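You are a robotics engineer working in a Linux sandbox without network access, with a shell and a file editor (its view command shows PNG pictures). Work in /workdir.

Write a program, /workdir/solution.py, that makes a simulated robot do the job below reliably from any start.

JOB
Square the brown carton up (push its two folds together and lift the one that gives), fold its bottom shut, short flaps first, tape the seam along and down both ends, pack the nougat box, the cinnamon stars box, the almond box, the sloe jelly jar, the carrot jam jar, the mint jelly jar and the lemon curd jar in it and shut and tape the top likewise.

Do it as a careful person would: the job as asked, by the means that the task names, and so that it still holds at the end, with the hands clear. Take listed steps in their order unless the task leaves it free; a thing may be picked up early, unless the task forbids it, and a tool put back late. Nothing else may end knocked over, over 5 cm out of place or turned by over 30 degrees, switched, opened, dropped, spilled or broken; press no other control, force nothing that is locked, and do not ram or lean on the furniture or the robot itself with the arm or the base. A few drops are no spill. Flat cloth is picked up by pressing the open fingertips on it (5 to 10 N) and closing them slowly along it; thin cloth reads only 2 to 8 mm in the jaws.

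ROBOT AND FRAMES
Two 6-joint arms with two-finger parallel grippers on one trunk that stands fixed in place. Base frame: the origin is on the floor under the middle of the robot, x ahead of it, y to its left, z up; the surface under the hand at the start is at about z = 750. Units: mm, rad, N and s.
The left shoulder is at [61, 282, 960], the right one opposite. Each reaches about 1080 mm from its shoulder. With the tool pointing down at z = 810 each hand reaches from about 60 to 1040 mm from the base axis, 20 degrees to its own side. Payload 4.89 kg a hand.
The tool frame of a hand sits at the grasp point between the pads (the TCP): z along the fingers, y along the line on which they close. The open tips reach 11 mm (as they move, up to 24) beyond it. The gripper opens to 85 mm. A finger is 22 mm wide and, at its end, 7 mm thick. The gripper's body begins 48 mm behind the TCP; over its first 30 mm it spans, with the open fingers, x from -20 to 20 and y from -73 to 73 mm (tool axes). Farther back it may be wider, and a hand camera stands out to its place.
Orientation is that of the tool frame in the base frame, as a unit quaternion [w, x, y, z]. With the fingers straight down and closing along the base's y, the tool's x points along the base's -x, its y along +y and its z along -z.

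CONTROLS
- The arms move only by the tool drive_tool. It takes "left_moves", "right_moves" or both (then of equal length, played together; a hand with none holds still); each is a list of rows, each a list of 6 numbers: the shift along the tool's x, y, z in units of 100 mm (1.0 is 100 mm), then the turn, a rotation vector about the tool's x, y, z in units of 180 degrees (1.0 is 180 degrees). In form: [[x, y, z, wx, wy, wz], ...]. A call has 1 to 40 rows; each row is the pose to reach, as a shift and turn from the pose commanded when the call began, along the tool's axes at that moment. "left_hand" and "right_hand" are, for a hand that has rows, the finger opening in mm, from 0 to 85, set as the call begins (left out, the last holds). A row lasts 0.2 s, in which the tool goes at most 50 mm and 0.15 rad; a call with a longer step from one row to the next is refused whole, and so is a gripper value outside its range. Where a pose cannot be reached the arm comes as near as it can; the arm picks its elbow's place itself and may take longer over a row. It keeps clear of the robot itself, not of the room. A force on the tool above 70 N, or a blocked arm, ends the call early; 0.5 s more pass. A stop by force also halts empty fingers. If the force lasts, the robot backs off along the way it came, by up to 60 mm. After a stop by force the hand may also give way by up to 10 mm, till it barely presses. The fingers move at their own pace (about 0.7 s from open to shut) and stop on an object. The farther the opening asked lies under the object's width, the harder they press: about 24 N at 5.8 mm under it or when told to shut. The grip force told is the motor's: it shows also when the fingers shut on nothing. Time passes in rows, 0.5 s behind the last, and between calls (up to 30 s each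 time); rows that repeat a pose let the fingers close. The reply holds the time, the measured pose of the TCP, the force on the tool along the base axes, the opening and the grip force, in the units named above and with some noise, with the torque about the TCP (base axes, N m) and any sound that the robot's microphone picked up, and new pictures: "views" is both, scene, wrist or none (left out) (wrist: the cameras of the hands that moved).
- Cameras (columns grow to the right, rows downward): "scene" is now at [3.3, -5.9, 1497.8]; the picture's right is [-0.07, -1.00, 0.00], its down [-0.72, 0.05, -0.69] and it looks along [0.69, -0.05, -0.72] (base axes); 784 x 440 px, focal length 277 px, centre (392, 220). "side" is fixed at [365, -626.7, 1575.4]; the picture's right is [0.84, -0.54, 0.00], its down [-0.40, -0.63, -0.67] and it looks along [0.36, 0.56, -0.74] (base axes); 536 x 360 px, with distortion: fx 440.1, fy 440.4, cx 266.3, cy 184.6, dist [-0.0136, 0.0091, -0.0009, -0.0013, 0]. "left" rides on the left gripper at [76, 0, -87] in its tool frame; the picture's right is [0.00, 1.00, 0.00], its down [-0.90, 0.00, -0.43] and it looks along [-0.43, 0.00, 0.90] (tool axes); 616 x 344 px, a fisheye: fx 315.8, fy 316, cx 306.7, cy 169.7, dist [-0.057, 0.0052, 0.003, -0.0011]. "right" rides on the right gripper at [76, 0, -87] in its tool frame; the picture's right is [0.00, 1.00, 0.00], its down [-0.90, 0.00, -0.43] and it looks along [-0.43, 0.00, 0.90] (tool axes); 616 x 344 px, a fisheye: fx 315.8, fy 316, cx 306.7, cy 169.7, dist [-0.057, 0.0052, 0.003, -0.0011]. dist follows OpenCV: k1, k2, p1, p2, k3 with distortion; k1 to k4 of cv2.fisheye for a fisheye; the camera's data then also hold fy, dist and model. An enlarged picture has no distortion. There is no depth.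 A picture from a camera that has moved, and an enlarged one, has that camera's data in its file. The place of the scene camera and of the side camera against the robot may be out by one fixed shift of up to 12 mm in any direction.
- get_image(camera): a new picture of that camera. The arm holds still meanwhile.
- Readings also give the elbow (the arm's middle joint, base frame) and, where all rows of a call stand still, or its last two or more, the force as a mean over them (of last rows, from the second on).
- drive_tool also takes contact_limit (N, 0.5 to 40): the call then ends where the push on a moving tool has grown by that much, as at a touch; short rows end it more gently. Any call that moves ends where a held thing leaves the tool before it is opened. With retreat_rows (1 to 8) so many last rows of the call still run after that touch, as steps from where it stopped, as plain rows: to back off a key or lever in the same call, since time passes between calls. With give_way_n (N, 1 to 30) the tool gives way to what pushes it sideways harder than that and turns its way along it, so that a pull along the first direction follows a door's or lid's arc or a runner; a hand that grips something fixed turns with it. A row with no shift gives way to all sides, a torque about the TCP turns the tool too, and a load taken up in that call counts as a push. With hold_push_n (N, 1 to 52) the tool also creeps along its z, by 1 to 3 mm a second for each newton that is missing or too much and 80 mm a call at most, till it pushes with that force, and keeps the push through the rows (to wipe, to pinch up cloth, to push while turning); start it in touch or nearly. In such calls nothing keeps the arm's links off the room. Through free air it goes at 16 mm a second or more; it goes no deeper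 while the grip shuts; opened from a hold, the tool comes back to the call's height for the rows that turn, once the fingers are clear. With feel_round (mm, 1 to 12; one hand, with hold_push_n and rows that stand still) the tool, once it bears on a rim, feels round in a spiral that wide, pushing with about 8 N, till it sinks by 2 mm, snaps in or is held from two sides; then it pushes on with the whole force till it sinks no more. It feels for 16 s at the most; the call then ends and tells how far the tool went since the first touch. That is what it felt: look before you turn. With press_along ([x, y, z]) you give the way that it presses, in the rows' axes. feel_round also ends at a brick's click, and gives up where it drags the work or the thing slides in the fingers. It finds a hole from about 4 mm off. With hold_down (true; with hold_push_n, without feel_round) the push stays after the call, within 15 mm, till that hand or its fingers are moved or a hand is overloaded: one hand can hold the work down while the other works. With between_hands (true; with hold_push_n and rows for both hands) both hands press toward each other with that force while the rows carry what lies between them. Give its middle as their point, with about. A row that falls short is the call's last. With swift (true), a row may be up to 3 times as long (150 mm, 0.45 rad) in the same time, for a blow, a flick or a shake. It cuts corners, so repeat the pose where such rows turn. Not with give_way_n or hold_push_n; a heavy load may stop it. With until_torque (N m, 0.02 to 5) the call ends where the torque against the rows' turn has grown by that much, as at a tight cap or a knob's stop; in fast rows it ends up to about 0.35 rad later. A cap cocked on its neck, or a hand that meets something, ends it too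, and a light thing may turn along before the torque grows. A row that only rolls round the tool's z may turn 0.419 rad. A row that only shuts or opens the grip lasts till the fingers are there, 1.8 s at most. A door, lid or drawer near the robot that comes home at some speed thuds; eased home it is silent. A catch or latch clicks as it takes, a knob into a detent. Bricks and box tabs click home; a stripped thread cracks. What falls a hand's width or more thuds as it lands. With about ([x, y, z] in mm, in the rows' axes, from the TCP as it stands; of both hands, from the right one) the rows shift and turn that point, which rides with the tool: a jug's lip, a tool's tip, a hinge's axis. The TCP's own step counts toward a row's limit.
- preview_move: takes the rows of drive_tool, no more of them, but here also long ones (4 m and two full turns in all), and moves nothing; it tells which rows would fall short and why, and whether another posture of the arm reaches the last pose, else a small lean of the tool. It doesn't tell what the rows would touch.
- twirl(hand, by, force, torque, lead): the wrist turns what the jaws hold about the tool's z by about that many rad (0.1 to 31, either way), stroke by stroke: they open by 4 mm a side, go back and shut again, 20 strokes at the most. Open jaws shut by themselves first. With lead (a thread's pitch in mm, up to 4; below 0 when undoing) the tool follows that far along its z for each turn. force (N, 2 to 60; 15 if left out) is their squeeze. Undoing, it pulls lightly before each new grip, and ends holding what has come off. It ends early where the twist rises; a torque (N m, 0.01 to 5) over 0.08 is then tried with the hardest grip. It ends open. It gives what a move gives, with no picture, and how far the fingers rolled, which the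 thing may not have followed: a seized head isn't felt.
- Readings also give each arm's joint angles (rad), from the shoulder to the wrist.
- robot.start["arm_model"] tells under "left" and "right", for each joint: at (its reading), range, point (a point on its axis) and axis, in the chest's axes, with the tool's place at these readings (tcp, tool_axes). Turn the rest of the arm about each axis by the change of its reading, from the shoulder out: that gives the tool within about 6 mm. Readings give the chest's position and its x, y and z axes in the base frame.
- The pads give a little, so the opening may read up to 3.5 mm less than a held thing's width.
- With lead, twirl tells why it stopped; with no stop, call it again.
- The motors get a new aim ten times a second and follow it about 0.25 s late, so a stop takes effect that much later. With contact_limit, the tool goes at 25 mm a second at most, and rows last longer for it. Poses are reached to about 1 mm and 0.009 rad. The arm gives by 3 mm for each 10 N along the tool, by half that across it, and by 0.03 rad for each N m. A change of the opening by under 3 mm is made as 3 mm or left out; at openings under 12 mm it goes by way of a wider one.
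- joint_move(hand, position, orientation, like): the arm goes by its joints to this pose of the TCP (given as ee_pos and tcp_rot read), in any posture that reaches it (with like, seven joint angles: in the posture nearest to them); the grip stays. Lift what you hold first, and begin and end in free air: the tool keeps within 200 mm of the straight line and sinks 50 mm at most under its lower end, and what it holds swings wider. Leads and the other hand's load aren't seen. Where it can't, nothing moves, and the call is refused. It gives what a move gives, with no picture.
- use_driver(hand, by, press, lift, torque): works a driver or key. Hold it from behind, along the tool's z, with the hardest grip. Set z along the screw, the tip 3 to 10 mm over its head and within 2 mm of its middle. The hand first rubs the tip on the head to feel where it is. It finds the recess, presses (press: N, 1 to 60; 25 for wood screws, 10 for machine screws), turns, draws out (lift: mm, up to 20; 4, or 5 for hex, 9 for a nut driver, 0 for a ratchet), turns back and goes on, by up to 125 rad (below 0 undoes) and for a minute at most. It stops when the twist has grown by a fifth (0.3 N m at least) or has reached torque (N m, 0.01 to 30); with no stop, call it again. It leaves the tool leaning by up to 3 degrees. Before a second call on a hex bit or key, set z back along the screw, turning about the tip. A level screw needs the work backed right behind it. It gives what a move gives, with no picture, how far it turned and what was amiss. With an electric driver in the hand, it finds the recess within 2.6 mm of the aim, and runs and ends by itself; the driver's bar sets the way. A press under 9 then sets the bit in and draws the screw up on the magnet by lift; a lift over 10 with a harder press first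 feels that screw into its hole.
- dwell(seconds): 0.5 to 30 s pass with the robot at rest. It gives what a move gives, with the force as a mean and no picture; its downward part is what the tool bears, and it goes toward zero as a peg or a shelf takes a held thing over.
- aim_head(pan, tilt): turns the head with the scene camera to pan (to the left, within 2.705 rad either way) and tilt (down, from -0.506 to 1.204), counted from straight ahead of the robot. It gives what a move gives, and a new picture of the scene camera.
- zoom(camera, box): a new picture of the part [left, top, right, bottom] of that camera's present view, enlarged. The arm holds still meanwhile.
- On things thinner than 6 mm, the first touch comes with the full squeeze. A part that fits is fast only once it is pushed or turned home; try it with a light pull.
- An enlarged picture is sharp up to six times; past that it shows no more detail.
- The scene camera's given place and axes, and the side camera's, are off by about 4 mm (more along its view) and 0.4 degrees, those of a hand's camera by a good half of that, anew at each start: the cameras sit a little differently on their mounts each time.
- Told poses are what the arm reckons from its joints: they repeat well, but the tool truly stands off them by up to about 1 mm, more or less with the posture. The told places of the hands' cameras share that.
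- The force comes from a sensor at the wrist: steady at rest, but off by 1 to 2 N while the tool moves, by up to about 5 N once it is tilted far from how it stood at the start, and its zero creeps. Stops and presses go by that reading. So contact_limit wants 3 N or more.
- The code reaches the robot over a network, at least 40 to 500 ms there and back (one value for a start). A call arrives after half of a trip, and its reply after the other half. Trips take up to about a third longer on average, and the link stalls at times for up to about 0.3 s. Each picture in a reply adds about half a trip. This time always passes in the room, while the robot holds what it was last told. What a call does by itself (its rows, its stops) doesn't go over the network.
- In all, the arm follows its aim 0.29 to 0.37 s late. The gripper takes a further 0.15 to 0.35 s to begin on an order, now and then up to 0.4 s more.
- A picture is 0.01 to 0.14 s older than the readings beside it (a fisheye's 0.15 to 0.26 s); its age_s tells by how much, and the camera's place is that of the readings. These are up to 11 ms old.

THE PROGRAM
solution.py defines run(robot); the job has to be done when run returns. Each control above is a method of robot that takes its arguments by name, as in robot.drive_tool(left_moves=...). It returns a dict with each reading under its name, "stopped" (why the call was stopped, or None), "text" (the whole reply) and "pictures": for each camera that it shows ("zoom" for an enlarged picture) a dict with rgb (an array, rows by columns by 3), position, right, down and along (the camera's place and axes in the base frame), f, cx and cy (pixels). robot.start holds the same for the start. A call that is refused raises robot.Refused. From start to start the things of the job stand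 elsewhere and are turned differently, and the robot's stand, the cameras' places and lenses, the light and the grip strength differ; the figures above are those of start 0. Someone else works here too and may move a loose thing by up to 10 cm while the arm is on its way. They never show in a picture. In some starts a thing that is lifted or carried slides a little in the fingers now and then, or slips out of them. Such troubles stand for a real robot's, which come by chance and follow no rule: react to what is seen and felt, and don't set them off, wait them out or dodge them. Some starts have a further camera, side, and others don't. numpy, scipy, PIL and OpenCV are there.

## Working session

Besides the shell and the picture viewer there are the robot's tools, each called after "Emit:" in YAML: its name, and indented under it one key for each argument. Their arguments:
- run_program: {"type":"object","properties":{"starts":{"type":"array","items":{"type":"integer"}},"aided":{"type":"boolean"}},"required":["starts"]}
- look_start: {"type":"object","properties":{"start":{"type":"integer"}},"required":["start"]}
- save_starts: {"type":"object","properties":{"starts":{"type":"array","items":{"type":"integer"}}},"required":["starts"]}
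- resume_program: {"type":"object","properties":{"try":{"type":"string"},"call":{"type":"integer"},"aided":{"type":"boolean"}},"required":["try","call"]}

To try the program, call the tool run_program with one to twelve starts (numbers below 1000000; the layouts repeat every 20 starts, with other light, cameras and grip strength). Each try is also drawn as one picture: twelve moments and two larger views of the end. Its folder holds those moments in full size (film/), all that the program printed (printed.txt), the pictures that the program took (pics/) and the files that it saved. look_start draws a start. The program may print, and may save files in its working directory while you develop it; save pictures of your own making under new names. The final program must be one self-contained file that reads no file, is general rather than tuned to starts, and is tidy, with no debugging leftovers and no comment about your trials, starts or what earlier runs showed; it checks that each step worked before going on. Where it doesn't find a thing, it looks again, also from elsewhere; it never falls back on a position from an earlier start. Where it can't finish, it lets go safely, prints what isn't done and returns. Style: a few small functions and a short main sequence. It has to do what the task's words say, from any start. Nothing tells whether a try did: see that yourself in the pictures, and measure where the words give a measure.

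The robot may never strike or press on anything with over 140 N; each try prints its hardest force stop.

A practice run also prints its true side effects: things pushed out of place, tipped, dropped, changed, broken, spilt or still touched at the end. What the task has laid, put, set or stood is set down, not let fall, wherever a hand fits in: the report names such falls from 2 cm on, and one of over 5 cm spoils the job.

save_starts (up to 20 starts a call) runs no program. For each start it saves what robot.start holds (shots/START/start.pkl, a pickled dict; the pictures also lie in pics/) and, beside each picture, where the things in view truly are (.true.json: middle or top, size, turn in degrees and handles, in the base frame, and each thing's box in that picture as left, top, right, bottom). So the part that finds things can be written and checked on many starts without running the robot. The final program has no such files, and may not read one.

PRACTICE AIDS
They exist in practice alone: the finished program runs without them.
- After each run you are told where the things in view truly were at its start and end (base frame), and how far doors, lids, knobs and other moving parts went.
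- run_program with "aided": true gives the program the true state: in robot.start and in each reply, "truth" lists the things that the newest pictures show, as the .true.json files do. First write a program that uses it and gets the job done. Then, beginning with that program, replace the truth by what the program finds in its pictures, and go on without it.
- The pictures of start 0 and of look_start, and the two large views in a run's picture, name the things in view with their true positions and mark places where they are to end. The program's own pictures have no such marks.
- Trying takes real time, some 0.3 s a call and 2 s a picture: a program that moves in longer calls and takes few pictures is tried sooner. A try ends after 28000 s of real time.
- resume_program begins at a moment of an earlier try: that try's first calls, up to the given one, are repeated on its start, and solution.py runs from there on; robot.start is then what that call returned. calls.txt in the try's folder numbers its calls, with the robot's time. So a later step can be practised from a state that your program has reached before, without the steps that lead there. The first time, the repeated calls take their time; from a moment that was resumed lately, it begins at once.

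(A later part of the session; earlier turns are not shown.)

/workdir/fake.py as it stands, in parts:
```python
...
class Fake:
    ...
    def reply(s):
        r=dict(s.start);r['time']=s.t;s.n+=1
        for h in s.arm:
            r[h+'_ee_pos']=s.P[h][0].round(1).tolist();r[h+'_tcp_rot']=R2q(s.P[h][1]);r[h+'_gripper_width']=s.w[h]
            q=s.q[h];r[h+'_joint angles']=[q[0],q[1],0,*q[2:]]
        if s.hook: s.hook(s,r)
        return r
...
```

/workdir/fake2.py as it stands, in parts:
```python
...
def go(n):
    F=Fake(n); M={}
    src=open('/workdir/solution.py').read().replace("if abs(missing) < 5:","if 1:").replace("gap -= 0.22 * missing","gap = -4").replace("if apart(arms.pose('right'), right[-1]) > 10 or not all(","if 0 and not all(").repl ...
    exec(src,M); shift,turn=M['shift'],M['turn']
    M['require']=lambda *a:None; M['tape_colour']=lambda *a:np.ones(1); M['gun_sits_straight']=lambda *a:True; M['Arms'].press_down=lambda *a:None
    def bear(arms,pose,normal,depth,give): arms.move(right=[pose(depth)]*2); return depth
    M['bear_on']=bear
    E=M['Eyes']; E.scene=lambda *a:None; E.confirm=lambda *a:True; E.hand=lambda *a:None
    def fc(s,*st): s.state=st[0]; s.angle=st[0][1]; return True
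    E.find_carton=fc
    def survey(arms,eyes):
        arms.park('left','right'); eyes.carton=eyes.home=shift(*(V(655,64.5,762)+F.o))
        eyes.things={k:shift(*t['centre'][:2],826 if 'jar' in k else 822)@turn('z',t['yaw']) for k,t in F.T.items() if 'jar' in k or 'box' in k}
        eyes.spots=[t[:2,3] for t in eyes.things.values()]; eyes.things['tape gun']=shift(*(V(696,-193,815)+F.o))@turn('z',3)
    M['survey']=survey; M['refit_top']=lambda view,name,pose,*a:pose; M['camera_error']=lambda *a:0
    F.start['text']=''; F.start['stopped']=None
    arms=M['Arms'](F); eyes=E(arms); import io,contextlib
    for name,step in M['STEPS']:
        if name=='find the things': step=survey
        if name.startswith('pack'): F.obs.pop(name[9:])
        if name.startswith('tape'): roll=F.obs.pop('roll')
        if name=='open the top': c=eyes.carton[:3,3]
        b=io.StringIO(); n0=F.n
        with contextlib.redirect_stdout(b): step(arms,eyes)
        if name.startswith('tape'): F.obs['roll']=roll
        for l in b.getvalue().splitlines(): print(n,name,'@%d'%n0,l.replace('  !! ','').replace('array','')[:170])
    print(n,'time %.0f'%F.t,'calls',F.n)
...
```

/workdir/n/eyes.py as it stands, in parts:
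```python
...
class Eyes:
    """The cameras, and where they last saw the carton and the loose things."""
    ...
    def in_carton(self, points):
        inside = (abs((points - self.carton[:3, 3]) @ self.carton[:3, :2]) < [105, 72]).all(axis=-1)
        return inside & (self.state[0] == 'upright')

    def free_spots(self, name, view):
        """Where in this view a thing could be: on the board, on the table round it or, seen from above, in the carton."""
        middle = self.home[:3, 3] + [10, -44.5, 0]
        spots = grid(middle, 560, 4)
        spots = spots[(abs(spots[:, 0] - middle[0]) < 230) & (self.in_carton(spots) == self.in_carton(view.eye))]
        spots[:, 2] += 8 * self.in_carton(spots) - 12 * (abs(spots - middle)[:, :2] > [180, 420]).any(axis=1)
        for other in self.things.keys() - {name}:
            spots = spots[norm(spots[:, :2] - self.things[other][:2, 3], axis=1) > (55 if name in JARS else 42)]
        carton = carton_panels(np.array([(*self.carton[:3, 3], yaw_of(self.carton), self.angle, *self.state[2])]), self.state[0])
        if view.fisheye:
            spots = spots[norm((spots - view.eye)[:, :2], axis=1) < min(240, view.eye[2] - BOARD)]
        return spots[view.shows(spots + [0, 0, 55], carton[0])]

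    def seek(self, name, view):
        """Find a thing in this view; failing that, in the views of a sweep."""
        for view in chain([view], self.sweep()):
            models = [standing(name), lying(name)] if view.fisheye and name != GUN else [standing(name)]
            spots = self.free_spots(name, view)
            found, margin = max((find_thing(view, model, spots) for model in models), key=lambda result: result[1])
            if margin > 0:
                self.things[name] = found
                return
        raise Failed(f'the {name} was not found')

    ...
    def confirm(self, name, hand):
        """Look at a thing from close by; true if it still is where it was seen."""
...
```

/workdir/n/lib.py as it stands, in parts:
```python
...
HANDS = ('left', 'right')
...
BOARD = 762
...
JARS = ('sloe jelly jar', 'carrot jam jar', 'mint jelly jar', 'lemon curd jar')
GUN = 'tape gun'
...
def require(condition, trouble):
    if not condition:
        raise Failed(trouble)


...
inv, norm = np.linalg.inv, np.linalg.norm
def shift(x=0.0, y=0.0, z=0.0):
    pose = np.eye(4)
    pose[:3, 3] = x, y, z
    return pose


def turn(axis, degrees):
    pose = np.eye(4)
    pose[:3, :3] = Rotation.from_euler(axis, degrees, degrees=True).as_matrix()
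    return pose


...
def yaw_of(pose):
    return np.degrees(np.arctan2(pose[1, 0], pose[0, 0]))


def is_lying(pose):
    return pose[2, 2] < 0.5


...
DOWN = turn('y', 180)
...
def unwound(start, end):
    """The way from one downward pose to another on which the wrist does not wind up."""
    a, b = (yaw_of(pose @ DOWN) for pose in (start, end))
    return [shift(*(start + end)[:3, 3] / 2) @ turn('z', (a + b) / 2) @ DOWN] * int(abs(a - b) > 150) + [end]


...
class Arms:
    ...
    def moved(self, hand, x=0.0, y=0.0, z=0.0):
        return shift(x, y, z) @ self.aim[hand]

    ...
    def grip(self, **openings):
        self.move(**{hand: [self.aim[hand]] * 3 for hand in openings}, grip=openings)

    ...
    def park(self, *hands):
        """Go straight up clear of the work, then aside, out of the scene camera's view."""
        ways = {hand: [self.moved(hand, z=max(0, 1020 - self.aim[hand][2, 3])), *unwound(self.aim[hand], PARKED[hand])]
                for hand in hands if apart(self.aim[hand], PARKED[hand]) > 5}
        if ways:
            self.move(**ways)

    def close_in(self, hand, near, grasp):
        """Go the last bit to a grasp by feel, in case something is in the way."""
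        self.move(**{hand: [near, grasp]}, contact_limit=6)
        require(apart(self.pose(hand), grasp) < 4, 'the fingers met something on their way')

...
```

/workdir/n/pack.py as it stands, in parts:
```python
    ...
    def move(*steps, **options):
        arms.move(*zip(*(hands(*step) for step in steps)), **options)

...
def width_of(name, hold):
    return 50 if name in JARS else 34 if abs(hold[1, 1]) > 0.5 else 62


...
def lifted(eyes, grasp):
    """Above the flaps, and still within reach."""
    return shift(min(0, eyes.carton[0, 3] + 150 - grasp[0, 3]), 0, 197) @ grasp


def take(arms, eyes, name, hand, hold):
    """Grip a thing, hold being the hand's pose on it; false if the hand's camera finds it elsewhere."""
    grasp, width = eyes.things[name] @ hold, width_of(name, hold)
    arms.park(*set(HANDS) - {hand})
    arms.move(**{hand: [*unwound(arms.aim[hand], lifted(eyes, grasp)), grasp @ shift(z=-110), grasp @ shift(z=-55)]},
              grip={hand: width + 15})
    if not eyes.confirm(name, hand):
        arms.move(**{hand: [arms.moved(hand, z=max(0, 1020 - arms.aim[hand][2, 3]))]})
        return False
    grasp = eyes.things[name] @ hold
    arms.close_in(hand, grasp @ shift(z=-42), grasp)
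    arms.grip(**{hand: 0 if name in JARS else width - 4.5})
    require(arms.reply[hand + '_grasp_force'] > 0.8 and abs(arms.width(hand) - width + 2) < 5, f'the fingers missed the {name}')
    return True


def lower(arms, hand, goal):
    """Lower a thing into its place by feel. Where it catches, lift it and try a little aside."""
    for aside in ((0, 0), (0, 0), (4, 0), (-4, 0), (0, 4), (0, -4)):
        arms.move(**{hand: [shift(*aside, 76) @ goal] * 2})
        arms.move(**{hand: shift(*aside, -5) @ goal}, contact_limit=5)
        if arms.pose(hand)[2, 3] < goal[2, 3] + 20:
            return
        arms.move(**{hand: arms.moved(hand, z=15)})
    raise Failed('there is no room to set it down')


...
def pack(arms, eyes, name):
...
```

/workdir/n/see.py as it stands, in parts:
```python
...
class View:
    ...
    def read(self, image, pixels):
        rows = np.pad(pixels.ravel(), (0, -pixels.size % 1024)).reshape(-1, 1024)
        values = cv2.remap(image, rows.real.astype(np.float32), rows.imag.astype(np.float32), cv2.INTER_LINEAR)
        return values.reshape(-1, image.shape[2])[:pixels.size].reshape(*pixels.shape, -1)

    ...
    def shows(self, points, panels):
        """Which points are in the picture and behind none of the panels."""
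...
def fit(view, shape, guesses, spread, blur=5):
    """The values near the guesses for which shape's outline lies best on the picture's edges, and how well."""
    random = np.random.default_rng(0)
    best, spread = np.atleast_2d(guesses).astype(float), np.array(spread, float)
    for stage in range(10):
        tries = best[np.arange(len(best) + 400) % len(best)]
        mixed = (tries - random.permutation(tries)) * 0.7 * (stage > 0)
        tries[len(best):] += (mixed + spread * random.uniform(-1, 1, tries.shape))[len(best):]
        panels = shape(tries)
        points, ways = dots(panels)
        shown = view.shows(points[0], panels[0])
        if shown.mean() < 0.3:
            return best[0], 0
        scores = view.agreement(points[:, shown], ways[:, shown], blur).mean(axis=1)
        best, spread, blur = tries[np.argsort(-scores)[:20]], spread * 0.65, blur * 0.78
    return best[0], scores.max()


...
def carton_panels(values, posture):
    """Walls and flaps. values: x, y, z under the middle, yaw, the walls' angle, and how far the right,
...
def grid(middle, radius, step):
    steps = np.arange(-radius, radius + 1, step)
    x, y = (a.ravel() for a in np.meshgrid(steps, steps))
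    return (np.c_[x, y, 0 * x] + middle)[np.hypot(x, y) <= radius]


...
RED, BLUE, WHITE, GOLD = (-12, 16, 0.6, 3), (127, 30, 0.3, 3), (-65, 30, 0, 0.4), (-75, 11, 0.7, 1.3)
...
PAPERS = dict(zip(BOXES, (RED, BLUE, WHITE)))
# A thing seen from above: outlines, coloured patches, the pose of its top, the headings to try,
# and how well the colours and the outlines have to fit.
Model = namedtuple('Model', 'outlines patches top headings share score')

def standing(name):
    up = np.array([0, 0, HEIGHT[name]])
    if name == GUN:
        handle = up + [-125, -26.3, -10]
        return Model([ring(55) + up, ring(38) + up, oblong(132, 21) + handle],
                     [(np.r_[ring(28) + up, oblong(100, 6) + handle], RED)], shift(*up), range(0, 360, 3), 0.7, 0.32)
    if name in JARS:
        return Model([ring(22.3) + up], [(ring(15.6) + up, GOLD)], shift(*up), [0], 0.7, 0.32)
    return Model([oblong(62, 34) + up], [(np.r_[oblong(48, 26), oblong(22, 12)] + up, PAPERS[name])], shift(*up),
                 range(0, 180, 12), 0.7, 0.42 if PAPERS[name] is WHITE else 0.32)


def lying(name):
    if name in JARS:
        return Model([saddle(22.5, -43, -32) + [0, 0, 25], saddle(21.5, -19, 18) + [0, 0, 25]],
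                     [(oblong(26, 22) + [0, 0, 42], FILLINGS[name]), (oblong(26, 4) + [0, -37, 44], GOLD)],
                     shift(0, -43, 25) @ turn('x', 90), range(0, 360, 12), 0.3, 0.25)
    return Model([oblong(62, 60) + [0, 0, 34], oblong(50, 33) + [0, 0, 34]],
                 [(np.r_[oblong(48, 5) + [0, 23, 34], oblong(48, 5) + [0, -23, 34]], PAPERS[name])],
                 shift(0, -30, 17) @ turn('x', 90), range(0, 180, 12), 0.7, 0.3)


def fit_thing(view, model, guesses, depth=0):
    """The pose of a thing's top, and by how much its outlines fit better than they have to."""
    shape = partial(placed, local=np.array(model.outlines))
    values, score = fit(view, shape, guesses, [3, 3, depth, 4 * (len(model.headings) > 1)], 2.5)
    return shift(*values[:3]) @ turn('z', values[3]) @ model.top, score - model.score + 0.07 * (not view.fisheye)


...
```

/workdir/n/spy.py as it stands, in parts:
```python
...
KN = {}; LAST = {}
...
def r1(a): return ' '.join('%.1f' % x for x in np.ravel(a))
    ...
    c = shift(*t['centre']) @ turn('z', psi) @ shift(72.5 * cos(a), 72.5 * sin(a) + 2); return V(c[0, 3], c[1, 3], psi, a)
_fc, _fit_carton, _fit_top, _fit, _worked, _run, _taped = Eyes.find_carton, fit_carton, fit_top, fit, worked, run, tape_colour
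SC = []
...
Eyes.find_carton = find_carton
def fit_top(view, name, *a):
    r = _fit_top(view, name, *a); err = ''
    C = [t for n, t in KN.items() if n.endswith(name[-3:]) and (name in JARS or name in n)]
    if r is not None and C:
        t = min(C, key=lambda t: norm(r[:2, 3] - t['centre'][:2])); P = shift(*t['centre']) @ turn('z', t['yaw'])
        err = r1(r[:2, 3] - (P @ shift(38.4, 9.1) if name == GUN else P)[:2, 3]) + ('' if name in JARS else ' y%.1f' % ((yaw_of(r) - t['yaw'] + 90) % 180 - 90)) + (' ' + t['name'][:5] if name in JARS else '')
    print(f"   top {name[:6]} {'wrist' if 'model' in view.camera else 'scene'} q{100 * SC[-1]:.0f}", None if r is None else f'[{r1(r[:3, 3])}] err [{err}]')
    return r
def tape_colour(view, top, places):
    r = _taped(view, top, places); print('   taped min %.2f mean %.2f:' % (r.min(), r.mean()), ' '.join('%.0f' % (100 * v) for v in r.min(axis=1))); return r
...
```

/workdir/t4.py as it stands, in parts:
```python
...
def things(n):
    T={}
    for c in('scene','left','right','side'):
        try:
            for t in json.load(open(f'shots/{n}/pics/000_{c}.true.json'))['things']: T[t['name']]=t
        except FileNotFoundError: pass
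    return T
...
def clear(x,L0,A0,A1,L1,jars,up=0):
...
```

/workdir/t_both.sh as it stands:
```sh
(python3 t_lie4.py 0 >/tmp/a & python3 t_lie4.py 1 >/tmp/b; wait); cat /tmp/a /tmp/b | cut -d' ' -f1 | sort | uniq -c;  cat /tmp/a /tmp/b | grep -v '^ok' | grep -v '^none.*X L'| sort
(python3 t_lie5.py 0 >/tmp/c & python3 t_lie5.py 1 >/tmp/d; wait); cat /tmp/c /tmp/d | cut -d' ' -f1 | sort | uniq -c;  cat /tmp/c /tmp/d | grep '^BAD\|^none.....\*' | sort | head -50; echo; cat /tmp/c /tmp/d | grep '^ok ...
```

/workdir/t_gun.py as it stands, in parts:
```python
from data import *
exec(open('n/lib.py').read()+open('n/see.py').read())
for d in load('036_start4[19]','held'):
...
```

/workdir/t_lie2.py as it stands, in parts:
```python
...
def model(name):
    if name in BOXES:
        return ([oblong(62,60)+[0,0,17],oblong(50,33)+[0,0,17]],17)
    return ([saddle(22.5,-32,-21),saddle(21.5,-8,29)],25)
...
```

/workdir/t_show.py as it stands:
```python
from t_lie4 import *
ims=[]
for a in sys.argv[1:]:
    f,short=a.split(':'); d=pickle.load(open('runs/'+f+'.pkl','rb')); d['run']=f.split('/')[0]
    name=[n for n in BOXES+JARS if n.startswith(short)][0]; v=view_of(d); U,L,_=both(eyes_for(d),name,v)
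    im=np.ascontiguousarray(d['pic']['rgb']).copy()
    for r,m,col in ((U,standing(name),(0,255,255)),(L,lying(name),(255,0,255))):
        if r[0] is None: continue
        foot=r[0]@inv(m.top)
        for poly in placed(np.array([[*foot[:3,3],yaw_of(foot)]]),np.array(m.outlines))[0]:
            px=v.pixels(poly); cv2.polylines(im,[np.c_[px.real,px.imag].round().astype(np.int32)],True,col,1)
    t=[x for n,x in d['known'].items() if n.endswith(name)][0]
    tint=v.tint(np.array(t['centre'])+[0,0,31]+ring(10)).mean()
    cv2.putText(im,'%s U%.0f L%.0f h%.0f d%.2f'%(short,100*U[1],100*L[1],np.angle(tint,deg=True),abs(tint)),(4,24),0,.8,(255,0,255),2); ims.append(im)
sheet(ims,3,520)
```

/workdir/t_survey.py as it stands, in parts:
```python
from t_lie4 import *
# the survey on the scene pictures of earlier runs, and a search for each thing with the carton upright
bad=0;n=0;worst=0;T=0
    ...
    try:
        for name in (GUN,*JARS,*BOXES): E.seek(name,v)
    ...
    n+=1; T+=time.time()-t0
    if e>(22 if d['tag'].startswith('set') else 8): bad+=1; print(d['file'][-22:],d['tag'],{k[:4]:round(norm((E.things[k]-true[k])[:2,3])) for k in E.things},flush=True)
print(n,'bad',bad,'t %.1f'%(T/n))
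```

View /workdir/v/m.png

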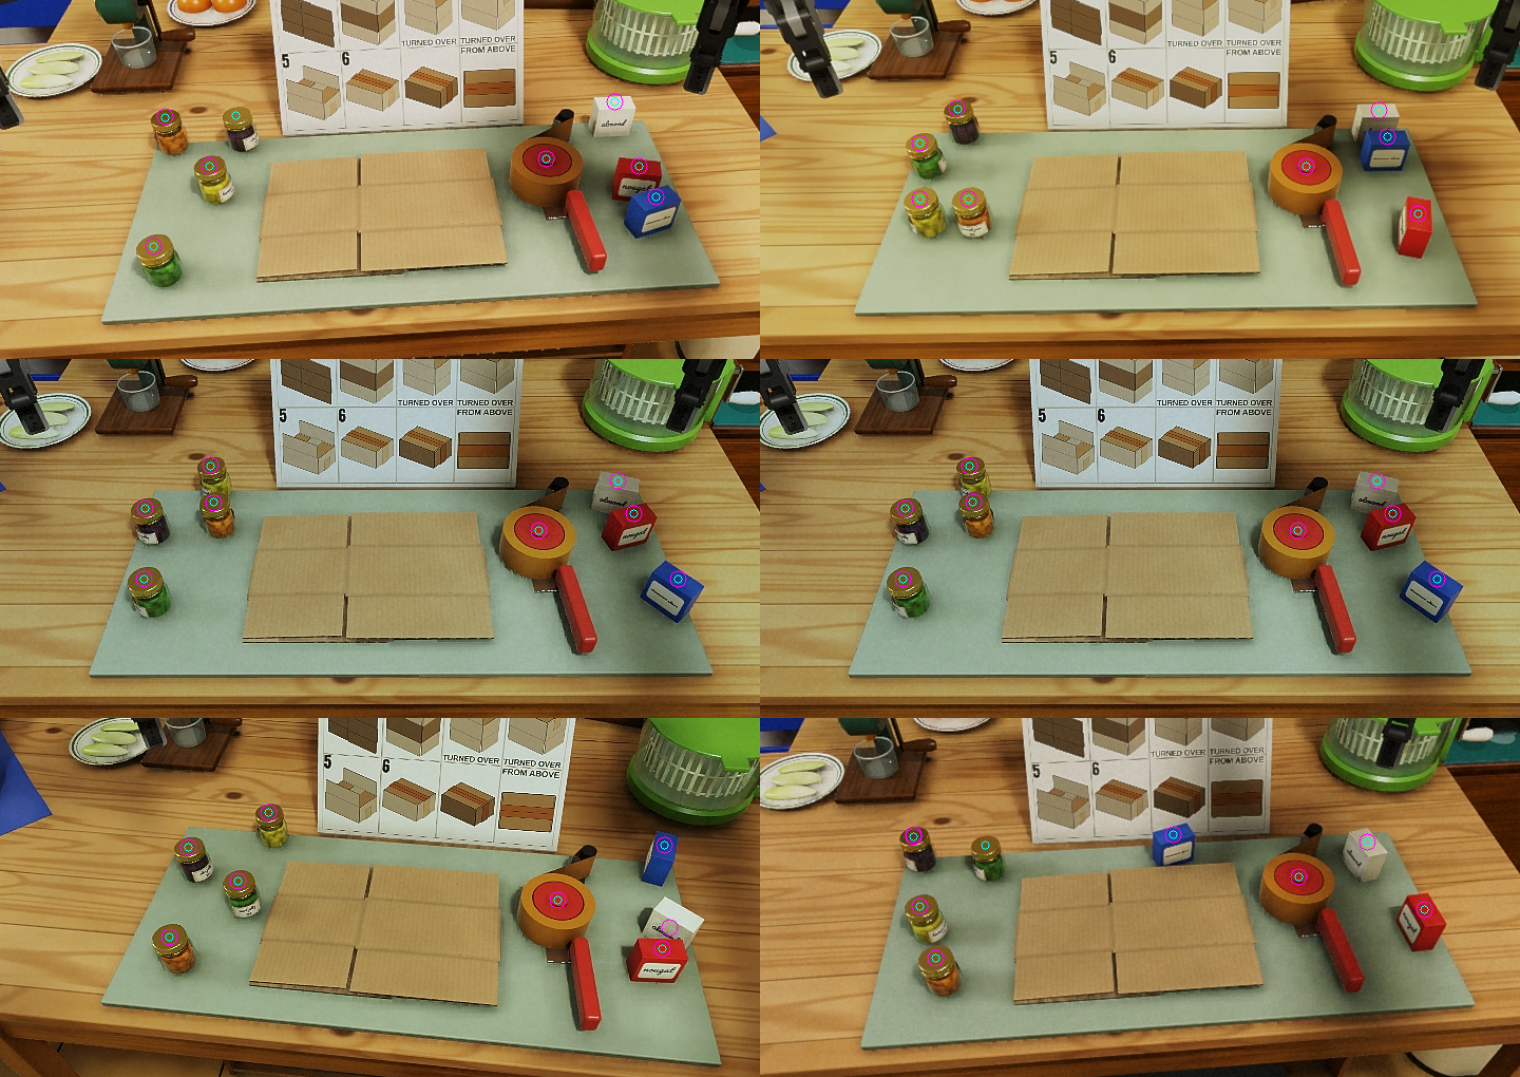

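```bash
cd /workdir && python3 - <<'EOF'
s=open('n/see.py').read()
s=s.replace("mixed = (tries - random.permutation(tries)) * 0.7 * (stage > 0)","mixed = (tries - random.permutation(tries)) * 0.7 * (stage * spread > 0)")
open('n/see.py','w').write(s)
s=open('n/eyes.py').read()
a=s.index("    def free_spots"); b=s.index("    def seek(")
s=s[:a]+'''    def free_spots(self, name, view):
        """Where in this view a thing could be. Only a hand's camera looks into the carton or on the table round the board."""
        middle = self.home[:3, 3] + [10, -44.5, 0]
        spots = grid(middle, 560, 4)
        spots = spots[(abs(spots[:, 0] - middle[0]) < 220) & (self.in_carton(spots) == self.in_carton(view.eye))]
        if view.fisheye:
            spots = spots[norm((spots - view.eye)[:, :2], axis=1) < min(240, view.eye[2] - BOARD)]
            spots[:, 2] += 8 * self.in_carton(spots) - 12 * (abs(spots - middle)[:, :2] > [195, 435]).any(axis=1)
        for other in self.things.keys() - {name}:
            spots = spots[norm(spots[:, :2] - self.things[other][:2, 3], axis=1) > 50]
        values = np.array([(*self.carton[:3, 3], yaw_of(self.carton), self.angle, *self.state[2])])
        return spots[view.shows(spots + [0, 0, 55], carton_panels(values, self.state[0])[0])]

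'''+s[b:]
open('n/eyes.py','w').write(s)
s=open('t_survey.py').read()
s=s.replace("22 if d['tag']","32 if d['tag']")
open('t_survey.py','w').write(s)
EOF
./mk.sh lib.py see.py eyes.py open.py shut.py pack.py main.py; bash t_both.sh; (timeout 400 python3 t_survey.py 0 > /tmp/a & timeout 400 python3 t_survey.py 1 > /tmp/b; wait); cat /tmp/a /tmp/b | tail -30
```

```text
      3 BAD
     23 none
     54 ok
BAD mint 173 L e6 y-179 m1 U e-- m-100 044_start29/k172.pkl
BAD noug 179 L e1 y-0 m12 U e80 m16 044_start44/k040.pkl
BAD noug 182 L e1 y-0 m10 U e87 m19 044_start23/k038.pkl
none carr 177 L e-- y0 m-100 U e-- m-100 044_start50/k126.pkl
none mint 173 L e-- y0 m-100 U e-- m-100 044_start73/k103.pkl
none mint 365 L e1 y2 m-0 U e-- m-100 044_start50/k150.pkl
none noug 180 L e36 y-8 m-19 U e119 m-5 044_start50/k038.pkl
none sloe 230 L e1 y4 m-1 U e125 m-12 044_start50/k089.pkl
none sloe 386 L e6 y4 m-6 U e-- m-100 044_start29/k108.pkl
      6 BAD
     39 none
     96 ok
    173 unseen
BAD almo 212 L e264 m-4 U e238 m0 039_start85/k112.pkl
BAD carr 202 L e28 m7 U e-- m-100 039_start56/k138.pkl
BAD carr 428X L e556 m3 U e-- m-100 039_start57/k112.pkl
BAD lemo 204 L e30 m-13 U e6 m16 039_start71/k138.pkl
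BAD mint 214 L e14 m-11 U e7 m6 039_start45/k146.pkl
BAD mint 214 L e7 m-10 U e7 m6 039_start85/k147.pkl
none almo* 184 L e9 m-15 U e220 m-3 039_start42/k125.pkl
none almo* 188 L e9 m-13 U e228 m-9 039_start85/k123.pkl
none carr* 178 L e43 m-7 U e10 m-20 039_start75/k147.pkl
none lemo* 179 L e13 m-10 U e2 m-0 039_start75/k169.pkl
none mint* 213 L e10 m-11 U e-- m-100 039_start65/k160.pkl
none noug* 199 L e171 m-22 U e1 m-2 039_start52/k102.pkl
none sloe* 203 L e-- m-100 U e-- m-100 039_start49/k152.pkl

the almond box was not found
s/036_start62/k003.pkl set the cameras {'tape': 8, 'sloe': 181, 'carr': 134, 'mint': 154, 'lemo': 132, 'noug': 10, 'cinn': 11}
the almond box was not found
s/036_start62/k023.pkl find the things {'tape': 4, 'sloe': 176, 'carr': 129, 'mint': 116, 'lemo': 1, 'noug': 4, 'cinn': 2}
54 bad 2 t 2.5
the almond box was not found
s/036_start62/k004.pkl set the cameras {'tape': 8, 'sloe': 181, 'carr': 134, 'mint': 154, 'lemo': 132, 'noug': 10, 'cinn': 11}
the almond box was not found
s/036_start62/k024.pkl find the things {'tape': 4, 'sloe': 176, 'carr': 129, 'mint': 116, 'lemo': 1, 'noug': 4, 'cinn': 2}
54 bad 2 t 2.8
```

```bash
cd /workdir && grep -h "top .* wrist" runs/03[5-9]_*/log.txt | grep -v almond | awk '{q=$0; sub(/.*wrist q/,"",q); split(q,a," "); print a[1], (a[2]=="None")?"N":""}' | sort -n | uniq -c | awk '$2<46{printf "%s%s:%s ", $2,$3,$1}'; echo; grep -A12 "== pack the nougat" runs/039_start52/log.txt | cut -c1-150; python3 t_show.py 039_start52/k102:noug 039_start75/k169:lemo 044_start29/k172:mint 044_start73/k103:mint 044_start50/k126:carr 044_start50/k038:noug
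```

```text
6N:1 7N:1 9N:2 11N:2 12N:1 15N:2 19N:1 21N:3 22N:1 23N:1 25:1 26N:1 32N:2 33:1 34:1 36:1 37:1 38:6 39:2 40:3 41:2 42:3 43:1 44:2 45:5 
== pack the nougat box #99 t233 w1776
  #100 t238 R15 [686.0 -419.4 867.2] F[-0.5 2.6 -2.1] w76.8 g0.0 
   #100 ~ nougat box [667.0, -418.0, 792.0] -> [713.0, -384.0, 792.0] yaw -102.0 tilt 0
   #101 ~ nougat box [713.0, -384.0, 792.0] -> [717.0, -381.0, 792.0] yaw -102.0 tilt 0
   top nougat wrist q23 None
   top nougat wrist q26 None
  #103 t244 R14 [539.9 -319.6 1129.7] F[-0.2 -0.6 0.0] w76.8 g0.1 
   top nougat scene q42 [715.0 -377.4 822.0] err [-2.0 3.6 y-3.7]
  #105 t245 R1 [540.0 -319.7 1129.7] F[-0.1 -0.2 0.3] w76.8 g0.0 
  #106 t249 R15 [737.7 -383.2 867.6] F[0.7 2.5 -1.6] w76.8 g0.1 
   top nougat wrist q71 [717.3 -380.0 822.0] err [0.3 1.0 y-0.5]
  #109 t254 R2 [716.9 -380.6 816.6] F[0.4 2.3 -1.1] w76.8 g0.0 
  #110 t256 R3 [717.1 -380.6 816.3] F[-0.2 2.6 -1.3] w59.7 g2.9 ['stopped in row 3 (right hand): the held thing left the tool; the commanded pose is n
```

View /workdir/v/m.png

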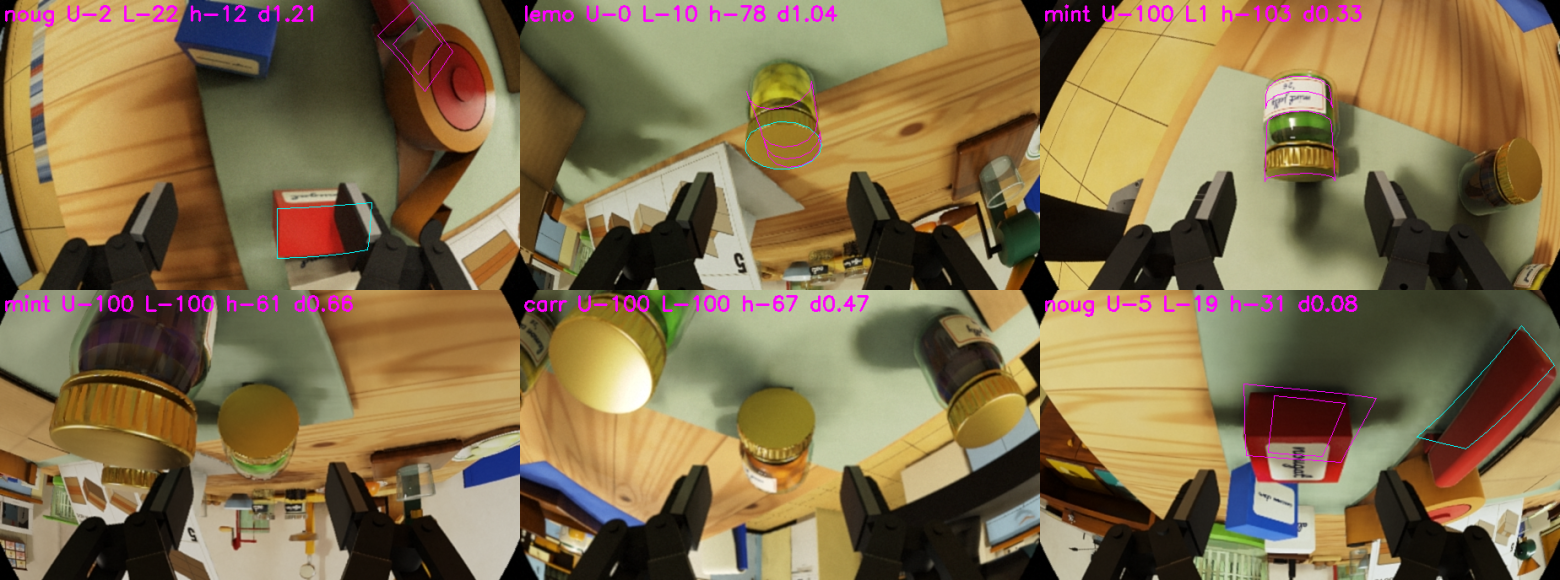

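```bash
cd /workdir && python3 - <<'EOF'
s=open('n/see.py').read()
s=s.replace("""# and how well the colours and the outlines have to fit.
Model = namedtuple('Model', 'outlines patches top headings share score')""","""# how well the colours have to fit, and how well the outlines in the scene camera and in a hand's.
Model = namedtuple('Model', 'outlines patches top headings share scores')""")
s=s.replace("range(0, 360, 3), 0.7, 0.32)","range(0, 360, 3), 0.7, (0.25, 0.32))")
s=s.replace("[0], 0.7, 0.32)","[0], 0.7, (0.28, 0.28))")
s=s.replace("0.42 if PAPERS[name] is WHITE else 0.32)","(0.35, 0.42) if PAPERS[name] is WHITE else (0.28, 0.32))")
s=s.replace("0.3, 0.25)","0.3, (0.25, 0.25))").replace("0.7, 0.3)","0.7, (0.3, 0.28))")
s=s.replace("score - model.score + 0.07 * (not view.fisheye)","score - model.scores[view.fisheye]")
open('n/see.py','w').write(s)
s=open('n/pack.py').read()
a=s.index("def take("); b=s.index("def lower(")
s=s[:a]+'''def take(arms, eyes, name, hand, hold):
    """Grip a thing, hold being the hand's pose on it; false if the hand's camera finds it elsewhere."""
    def way_in():
        return [eyes.things[name] @ hold @ shift(z=-back) for back in (110, 55)]

    grasp, width, toppled = eyes.things[name] @ hold, width_of(name, hold), is_lying(eyes.things[name])
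    above = shift(*grasp[:2, 3], 985) @ turn('z', yaw_of(grasp @ DOWN)) @ DOWN
    arms.park(*set(HANDS) - {hand})
    arms.move(**{hand: unwound(arms.aim[hand], lifted(eyes, grasp)) + ([above] if toppled else way_in())}, grip={hand: width + 15})
    if not eyes.confirm(name, hand):
        arms.move(**{hand: [arms.moved(hand, z=max(0, 1020 - arms.aim[hand][2, 3]))]})
        return False
    if toppled:
        arms.move(**{hand: way_in()})
    grasp = eyes.things[name] @ hold
    arms.close_in(hand, grasp @ shift(z=-42), grasp)
    arms.grip(**{hand: 0 if name in JARS else width - 4.5})
    require(arms.reply[hand + '_grasp_force'] > 0.8 and abs(arms.width(hand) - width + 2) < 5, f'the fingers missed the {name}')
    return True


'''+s[b:]
open('n/pack.py','w').write(s)

s=open('n/spy.py').read()
s=s.replace("fit_carton, fit_top, fit,","fit_carton, None, fit,")
a=s.index("def fit_top("); b=s.index("def tape_colour")
s=s[:a]+'''def err_of(name, r):
    C = [t for n, t in KN.items() if n.endswith(name[-3:]) and (name in JARS or name in n)]
    if r is None or not C: return ''
    mid = r @ shift(z=-31 * (name != GUN))
    t = min(C, key=lambda t: norm(mid[:2, 3] - t['centre'][:2])); P = shift(*t['centre']) @ turn('z', t['yaw'])
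    return f"{'LYING ' if is_lying(r) else ''}[{r1(r[:3, 3])}] err [" + r1(mid[:2, 3] - (P @ shift(38.4, 9.1) if name == GUN else P)[:2, 3]) + ('' if name in JARS else ' y%.1f' % ((yaw_of(r) - t['yaw'] + 90) % 180 - 90)) + (' ' + t['name'][:5] if name in JARS else '') + ']' + (f" TILT{t['tilt']}" if t['tilt'] > 5 else '')
_refit, _find_thing, _seek = refit_thing, find_thing, Eyes.seek
def refit_thing(view, name, *a):
    r = _refit(view, name, *a)
    print(f"   refit {name[:6]} {'wrist' if view.fisheye else 'scene'} q{100 * SC[-1]:.0f}", err_of(name, r) or None)
    return r
MS = []
def find_thing(view, model, spots):
    r = _find_thing(view, model, spots); MS.append(('w' if view.fisheye else 's') + ('L' if is_lying(model.top) else '') + ('-' if r[0] is None else '%.0f' % (100 * r[1]))); return r
def seek(s, name, view):
    MS.clear()
    try: _seek(s, name, view); print(f'   seek {name[:6]}', *MS, err_of(name, s.things[name]))
    except Failed: print(f'   seek {name[:6]} FAILED', *MS); raise
Eyes.seek = seek
'''+s[b:]
open('n/spy.py','w').write(s)
s=open('fake2.py').read()
s=s.replace("M['refit_top']","M['refit_thing']")
open('fake2.py','w').write(s)
EOF
./mk.sh lib.py see.py eyes.py open.py shut.py pack.py main.py; bash t_both.sh | cut -c1-70 | grep -v '^none'; python3 fake2.py 0 5 11 16 2>&1 | tail -30
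```

```text
      3 BAD
     23 none
     54 ok
BAD mint 173 L e6 y-179 m1 U e-- m-100 044_start29/k172.pkl
BAD noug 179 L e1 y-0 m14 U e80 m16 044_start44/k040.pkl
BAD noug 182 L e1 y-0 m12 U e87 m19 044_start23/k038.pkl
      6 BAD
     38 none
     97 ok
    173 unseen
BAD almo 212 L e264 m-2 U e238 m0 039_start85/k112.pkl
BAD carr 202 L e28 m7 U e-- m-100 039_start56/k138.pkl
BAD carr 428X L e556 m3 U e-- m-100 039_start57/k112.pkl
BAD lemo 204 L e30 m-13 U e6 m20 039_start71/k138.pkl
BAD mint 214 L e14 m-11 U e7 m10 039_start45/k146.pkl
BAD mint 214 L e7 m-10 U e7 m10 039_start85/k147.pkl

0 square the carton up @4 near call 8 {'l-board': (6, 7)}
0 square the carton up @4 near call 9 {'l-board': (6, 0)}
0 stand it bottom up @9 near call 11 {'r-board': (7, 2)}
0 stand it bottom up @9 near call 12 {'r-board': (7, 0)}
0 time 417 calls 155
5 square the carton up @4 near call 6 {'r-roll': (2, 2), 'l-board': (7, 24)}
5 square the carton up @4 near call 7 {'l-board': (7, 2), 'l-carrot jam jar': (3, 9)}
5 square the carton up @4 near call 8 {'l-board': (7, 7)}
5 square the carton up @4 near call 9 {'l-board': (7, 0)}
5 stand it bottom up @9 near call 11 {'r-board': (7, 2)}
5 stand it bottom up @9 near call 12 {'r-board': (7, 0)}
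5 pack the lemon curd jar @113 near call 115 {'l-leaffoot': (2, 1)}
5 pack the lemon curd jar @113 near call 116 {'l-leaffoot': (2, 0)}
5 time 419 calls 155
11 square the carton up @4 near call 6 {'r-roll': (2, 2), 'l-board': (7, 24)}
11 square the carton up @4 near call 7 {'l-board': (7, 2), 'l-carrot jam jar': (6, 9)}
11 square the carton up @4 near call 8 {'l-board': (7, 7)}
11 square the carton up @4 near call 9 {'l-board': (7, 0)}
11 stand it bottom up @9 near call 11 {'r-board': (7, 2)}
11 stand it bottom up @9 near call 12 {'r-board': (7, 0)}
11 pack the cinnamon stars box @72 near call 74 {'r-almond box': (7, 1)}
11 pack the cinnamon stars box @72 near call 75 {'r-almond box': (7, 0)}
11 time 419 calls 155
16 square the carton up @4 near call 6 {'r-roll': (2, 2), 'l-board': (7, 24)}
16 square the carton up @4 near call 7 {'l-board': (7, 2)}
16 square the carton up @4 near call 8 {'l-board': (7, 7)}
16 square the carton up @4 near call 9 {'l-board': (7, 0)}
16 stand it bottom up @9 near call 11 {'r-board': (7, 2)}
16 stand it bottom up @9 near call 12 {'r-board': (7, 0)}
16 time 420 calls 155
```

```bash
cd /workdir && ./mk.sh lib.py see.py eyes.py open.py shut.py pack.py main.py spy.py
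```

```text
(no output)
```

Emit:
run_program:
  starts: [103,104,106,107,108,110,111,113,114,117,118,119]
  aided: true

```text
start 103: the program ran to its end; ended at 579 s after 269 calls; force stops 0; side effects: none; picture: runs/045_start103/film.png
truly, at the start (base frame, mm): nougat box middle [554.0, -358.0, 792.0], turned 146.0 degrees; brown carton inside top [513.0, 137.0, 838.0], turned -90.0 degrees; cinnamon stars box middle [653.0, -330.0, 792.0], turned -90.0 degrees; almond box middle [715.0, -362.0, 792.0], turned 73.0 degrees; sloe jelly jar middle [574.0, 397.0, 794.0], turned 143.0 degrees; carrot jam jar middle [469.0, 359.0, 794.0], turned 117.0 degrees; mint jelly jar middle [706.0, 366.0, 794.0], turned 158.0 degrees; lemon curd jar middle [692.0, 292.0, 794.0], turned -84.0 degrees; brown carton left wall middle [555.0, 170.0, 770.0], turned to 2.0 degrees (shut 90.0, open 0.0); red tape gun middle [558.0, -204.0, 791.0], turned 3.0 degrees; brown carton left bottom flap middle [474.0, 170.0, 770.0], turned to 0.0 degrees (shut 90.0, open 0.0); brown carton left top flap middle [636.0, 170.0, 770.0], turned to 0.0 degrees (shut 90.0, open 0.0); brown carton front bottom flap middle [470.0, 137.0, 764.0], turned to -0.0 degrees (shut 90.0, open 0.0); brown carton front top flap middle [640.0, 137.0, 764.0], turned to -0.0 degrees (shut 90.0, open 0.0); brown carton right top flap middle [636.0, -40.0, 766.0], turned to -0.0 degrees (shut 90.0, open 0.0); brown carton back wall middle [555.0, -8.0, 773.0], turned to 178.0 degrees (shut 90.0, open 0.0)
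truly, at the end (base frame, mm): brown carton middle [529.0, -33.0, 812.0], turned 177.0 degrees; nougat box middle [534.0, 87.0, 795.0], turned 177.0 degrees; brown carton inside top [533.0, 42.0, 770.0], turned 177.0 degrees; cinnamon stars box middle [529.0, -6.0, 795.0], turned 177.0 degrees; almond box middle [532.0, 41.0, 795.0], turned -3.0 degrees; sloe jelly jar middle [466.0, 18.0, 801.0], turned 146.0 degrees; carrot jam jar middle [469.0, 75.0, 801.0], turned 108.0 degrees; mint jelly jar middle [595.0, 8.0, 801.0], turned -151.0 degrees; lemon curd jar middle [600.0, 67.0, 801.0], turned -81.0 degrees; red tape gun middle [559.0, -202.0, 791.0], turned 3.0 degrees; brown carton back top flap middle [535.0, 79.0, 860.0], turned to 90.3 degrees (shut 90.0, open 0.0); brown carton back wall middle [537.0, 116.0, 812.0], turned to 90.1 degrees (shut 90.0, open 0.0); brown carton front top flap middle [531.0, 4.0, 860.0], turned to 90.3 degrees (shut 90.0, open 0.0); brown carton right top flap middle [463.0, 45.0, 856.0], turned to 90.0 degrees (shut 90.0, open 0.0); brown carton left top flap middle [603.0, 38.0, 856.0], turned to 90.0 degrees (shut 90.0, open 0.0)
truly, parts that move: brown carton left wall turns from 90 (shut) to 0 (open) degrees: 2 at the start, 2 to 95.1 on the way, 89.9 at the end; brown carton left bottom flap turns from 90 (shut) to 0 (open) degrees: 0 at the start, -2.1 to 98.6 on the way, 89.7 at the end; brown carton left top flap turns from 90 (shut) to 0 (open) degrees: 0 at the start, 0 to 96.9 on the way, 90 at the end; brown carton front bottom flap turns from 90 (shut) to 0 (open) degrees: -0 at the start, -1.5 to 90.3 on the way, 90 at the end; brown carton front top flap turns from 90 (shut) to 0 (open) degrees: -0 at the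 start, -35.4 to 90.3 on the way, 90.3 at the end; brown carton right top flap turns from 90 (shut) to 0 (open) degrees: -0 at the start, -0 to 97.1 on the way, 90 at the end; brown carton back wall turns from 90 (shut) to 0 (open) degrees: 178 at the start, 84.9 to 178 on the way, 90.1 at the end; brown carton back top flap turns from 90 (shut) to 0 (open) degrees: 0 at the start, -35.2 to 90.8 on the way, 90.3 at the end

start 104: the program ran to its end; ended at 545 s after 244 calls; force stops 0; side effects: none; picture: runs/045_start104/film.png
truly, at the start (base frame, mm): nougat box middle [575.0, -384.0, 792.0], turned 121.0 degrees; brown carton inside top [563.0, 87.0, 838.0], turned -90.0 degrees; cinnamon stars box middle [703.0, -401.0, 792.0], turned -118.0 degrees; almond box middle [769.0, -380.0, 792.0], turned -90.0 degrees; sloe jelly jar middle [752.0, 327.0, 794.0], turned -151.0 degrees; carrot jam jar middle [567.0, 358.0, 794.0], turned 178.0 degrees; mint jelly jar middle [667.0, 311.0, 794.0], turned -127.0 degrees; lemon curd jar middle [763.0, 242.0, 794.0], turned -109.0 degrees; red tape gun middle [608.0, -254.0, 791.0], turned 3.0 degrees; brown carton back bottom flap middle [520.0, -58.0, 773.0], turned to 0.0 degrees (shut 90.0, open 0.0); brown carton back wall middle [605.0, -58.0, 773.0], turned to 178.0 degrees (shut 90.0, open 0.0); brown carton left bottom flap middle [524.0, 120.0, 770.0], turned to 0.0 degrees (shut 90.0, open 0.0); brown carton left wall middle [605.0, 120.0, 770.0], turned to 2.0 degrees (shut 90.0, open 0.0); brown carton front bottom flap middle [520.0, 87.0, 764.0], turned to -0.0 degrees (shut 90.0, open 0.0); parcel work board middle [615.0, -30.0, 756.0], turned -90.0 degrees; brown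 carton back top flap middle [690.0, -58.0, 773.0], turned to 0.0 degrees (shut 90.0, open 0.0)
truly, at the end (base frame, mm): brown carton middle [556.0, -75.0, 812.0], turned 178.0 degrees; nougat box middle [560.0, 46.0, 795.0], turned 177.0 degrees; brown carton inside top [560.0, -1.0, 770.0], turned 178.0 degrees; cinnamon stars box middle [556.0, -46.0, 795.0], turned -2.0 degrees; almond box middle [558.0, -1.0, 795.0], turned 177.0 degrees; sloe jelly jar middle [623.0, 27.0, 801.0], turned -147.0 degrees; carrot jam jar middle [493.0, 33.0, 801.0], turned 170.0 degrees; mint jelly jar middle [491.0, -26.0, 801.0], turned -123.0 degrees; lemon curd jar middle [623.0, -34.0, 801.0], turned -117.0 degrees; red tape gun middle [609.0, -252.0, 791.0], turned 3.0 degrees; brown carton front top flap middle [558.0, -38.0, 860.0], turned to 90.3 degrees (shut 90.0, open 0.0); brown carton back top flap middle [561.0, 36.0, 860.0], turned to 90.3 degrees (shut 90.0, open 0.0); brown carton right top flap middle [490.0, 2.0, 856.0], turned to 90.0 degrees (shut 90.0, open 0.0); brown carton left top flap middle [629.0, -4.0, 856.0], turned to 90.0 degrees (shut 90.0, open 0.0); brown carton back wall middle [562.0, 73.0, 812.0], turned to 90.2 degrees (shut 90.0, open 0.0)
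truly, parts that move: brown carton back bottom flap turns from 90 (shut) to 0 (open) degrees: 0 at the start, -1.5 to 90.6 on the way, 90 at the end; brown carton back wall turns from 90 (shut) to 0 (open) degrees: 178 at the start, 85.1 to 178 on the way, 90.2 at the end; brown carton left bottom flap turns from 90 (shut) to 0 (open) degrees: 0 at the start, -0.5 to 99.1 on the way, 89.7 at the end; brown carton left wall turns from 90 (shut) to 0 (open) degrees: 2 at the start, 2 to 94.9 on the way, 89.8 at the end; brown carton front bottom flap turns from 90 (shut) to 0 (open) degrees: -0 at the start, -1.5 to 90.3 on the way, 90 at the end; brown carton back top flap turns from 90 (shut) to 0 (open) degrees: 0 at the start, -35.4 to 90.7 on the way, 90.3 at the end; brown carton right bottom flap turns from 90 (shut) to 0 (open) degrees: -0 at the start, -0 to 100.3 on the way, 89.9 at the end; brown carton right top flap turns from 90 (shut) to 0 (open) degrees: -0 at the start, -0 to 96.6 on the way, 90 at the end

start 106: the program ran to its end; ended at 585 s after 271 calls; force stops 0; side effects: none; picture: runs/045_start106/film.png
truly, at the start (base frame, mm): brown carton middle [655.0, 137.0, 764.0], turned -90.0 degrees; nougat box middle [641.0, -360.0, 792.0], turned 74.0 degrees; brown carton inside top [613.0, 137.0, 838.0], turned -90.0 degrees; cinnamon stars box middle [753.0, -330.0, 792.0], turned -90.0 degrees; almond box middle [819.0, -330.0, 792.0], turned -90.0 degrees; sloe jelly jar middle [739.0, 357.0, 794.0], turned -80.0 degrees; carrot jam jar middle [618.0, 372.0, 794.0], turned 31.0 degrees; mint jelly jar middle [829.0, 328.0, 794.0], turned -174.0 degrees; lemon curd jar middle [566.0, 293.0, 794.0], turned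 86.0 degrees; brown carton left bottom flap middle [574.0, 170.0, 770.0], turned to 0.0 degrees (shut 90.0, open 0.0); red tape gun middle [659.0, -204.0, 791.0], turned 3.0 degrees; brown carton left wall middle [655.0, 170.0, 770.0], turned to 2.0 degrees (shut 90.0, open 0.0); brown carton front bottom flap middle [570.0, 137.0, 764.0], turned to -0.0 degrees (shut 90.0, open 0.0); brown carton back bottom flap middle [570.0, -7.0, 773.0], turned to 0.0 degrees (shut 90.0, open 0.0); brown carton back wall middle [655.0, -7.0, 773.0], turned to 178.0 degrees (shut 90.0, open 0.0); brown carton left top flap middle [736.0, 170.0, 770.0], turned to 0.0 degrees (shut 90.0, open 0.0)
truly, at the end (base frame, mm): brown carton middle [608.0, -30.0, 812.0], turned 179.0 degrees; nougat box middle [608.0, 94.0, 795.0], turned -1.0 degrees; brown carton inside top [609.0, 44.0, 770.0], turned 179.0 degrees; cinnamon stars box middle [608.0, 1.0, 795.0], turned 179.0 degrees; almond box middle [608.0, 47.0, 795.0], turned 179.0 degrees; sloe jelly jar middle [676.0, 74.0, 801.0], turned -73.0 degrees; carrot jam jar middle [544.0, 17.0, 801.0], turned 36.0 degrees; mint jelly jar middle [675.0, 14.0, 801.0], turned 179.0 degrees; lemon curd jar middle [545.0, 76.0, 801.0], turned 79.0 degrees; brown carton back top flap middle [610.0, 82.0, 860.0], turned to 90.3 degrees (shut 90.0, open 0.0); red tape gun middle [671.0, -205.0, 791.0], turned 2.0 degrees; brown carton back wall middle [610.0, 119.0, 812.0], turned to 90.1 degrees (shut 90.0, open 0.0); brown carton right top flap middle [539.0, 46.0, 856.0], turned to 90.0 degrees (shut 90.0, open 0.0); brown carton front top flap middle [608.0, 7.0, 860.0], turned to 90.3 degrees (shut 90.0, open 0.0); brown carton left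 top flap middle [679.0, 43.0, 856.0], turned to 90.0 degrees (shut 90.0, open 0.0); brown carton right wall middle [502.0, 47.0, 812.0], turned to 89.9 degrees (shut 90.0, open 0.0)
truly, parts that move: brown carton left bottom flap turns from 90 (shut) to 0 (open) degrees: 0 at the start, -2 to 98.3 on the way, 89.7 at the end; brown carton left wall turns from 90 (shut) to 0 (open) degrees: 2 at the start, 2 to 95.5 on the way, 89.9 at the end; brown carton front bottom flap turns from 90 (shut) to 0 (open) degrees: -0 at the start, -1.4 to 90.3 on the way, 90 at the end; brown carton back bottom flap turns from 90 (shut) to 0 (open) degrees: 0 at the start, -0.5 to 90.6 on the way, 90 at the end; brown carton back wall turns from 90 (shut) to 0 (open) degrees: 178 at the start, 84.5 to 178 on the way, 90.1 at the end; brown carton left top flap turns from 90 (shut) to 0 (open) degrees: 0 at the start, 0 to 97.8 on the way, 90 at the end; brown carton back top flap turns from 90 (shut) to 0 (open) degrees: 0 at the start, -34.9 to 90.8 on the way, 90.3 at the end; brown carton right bottom flap turns from 90 (shut) to 0 (open) degrees: -0 at the start, -0 to 98.5 on the way, 89.9 at the end

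start 107: the program ran to its end; ended at 555 s after 255 calls; force stops 0; side effects: none; picture: runs/045_start107/film.png
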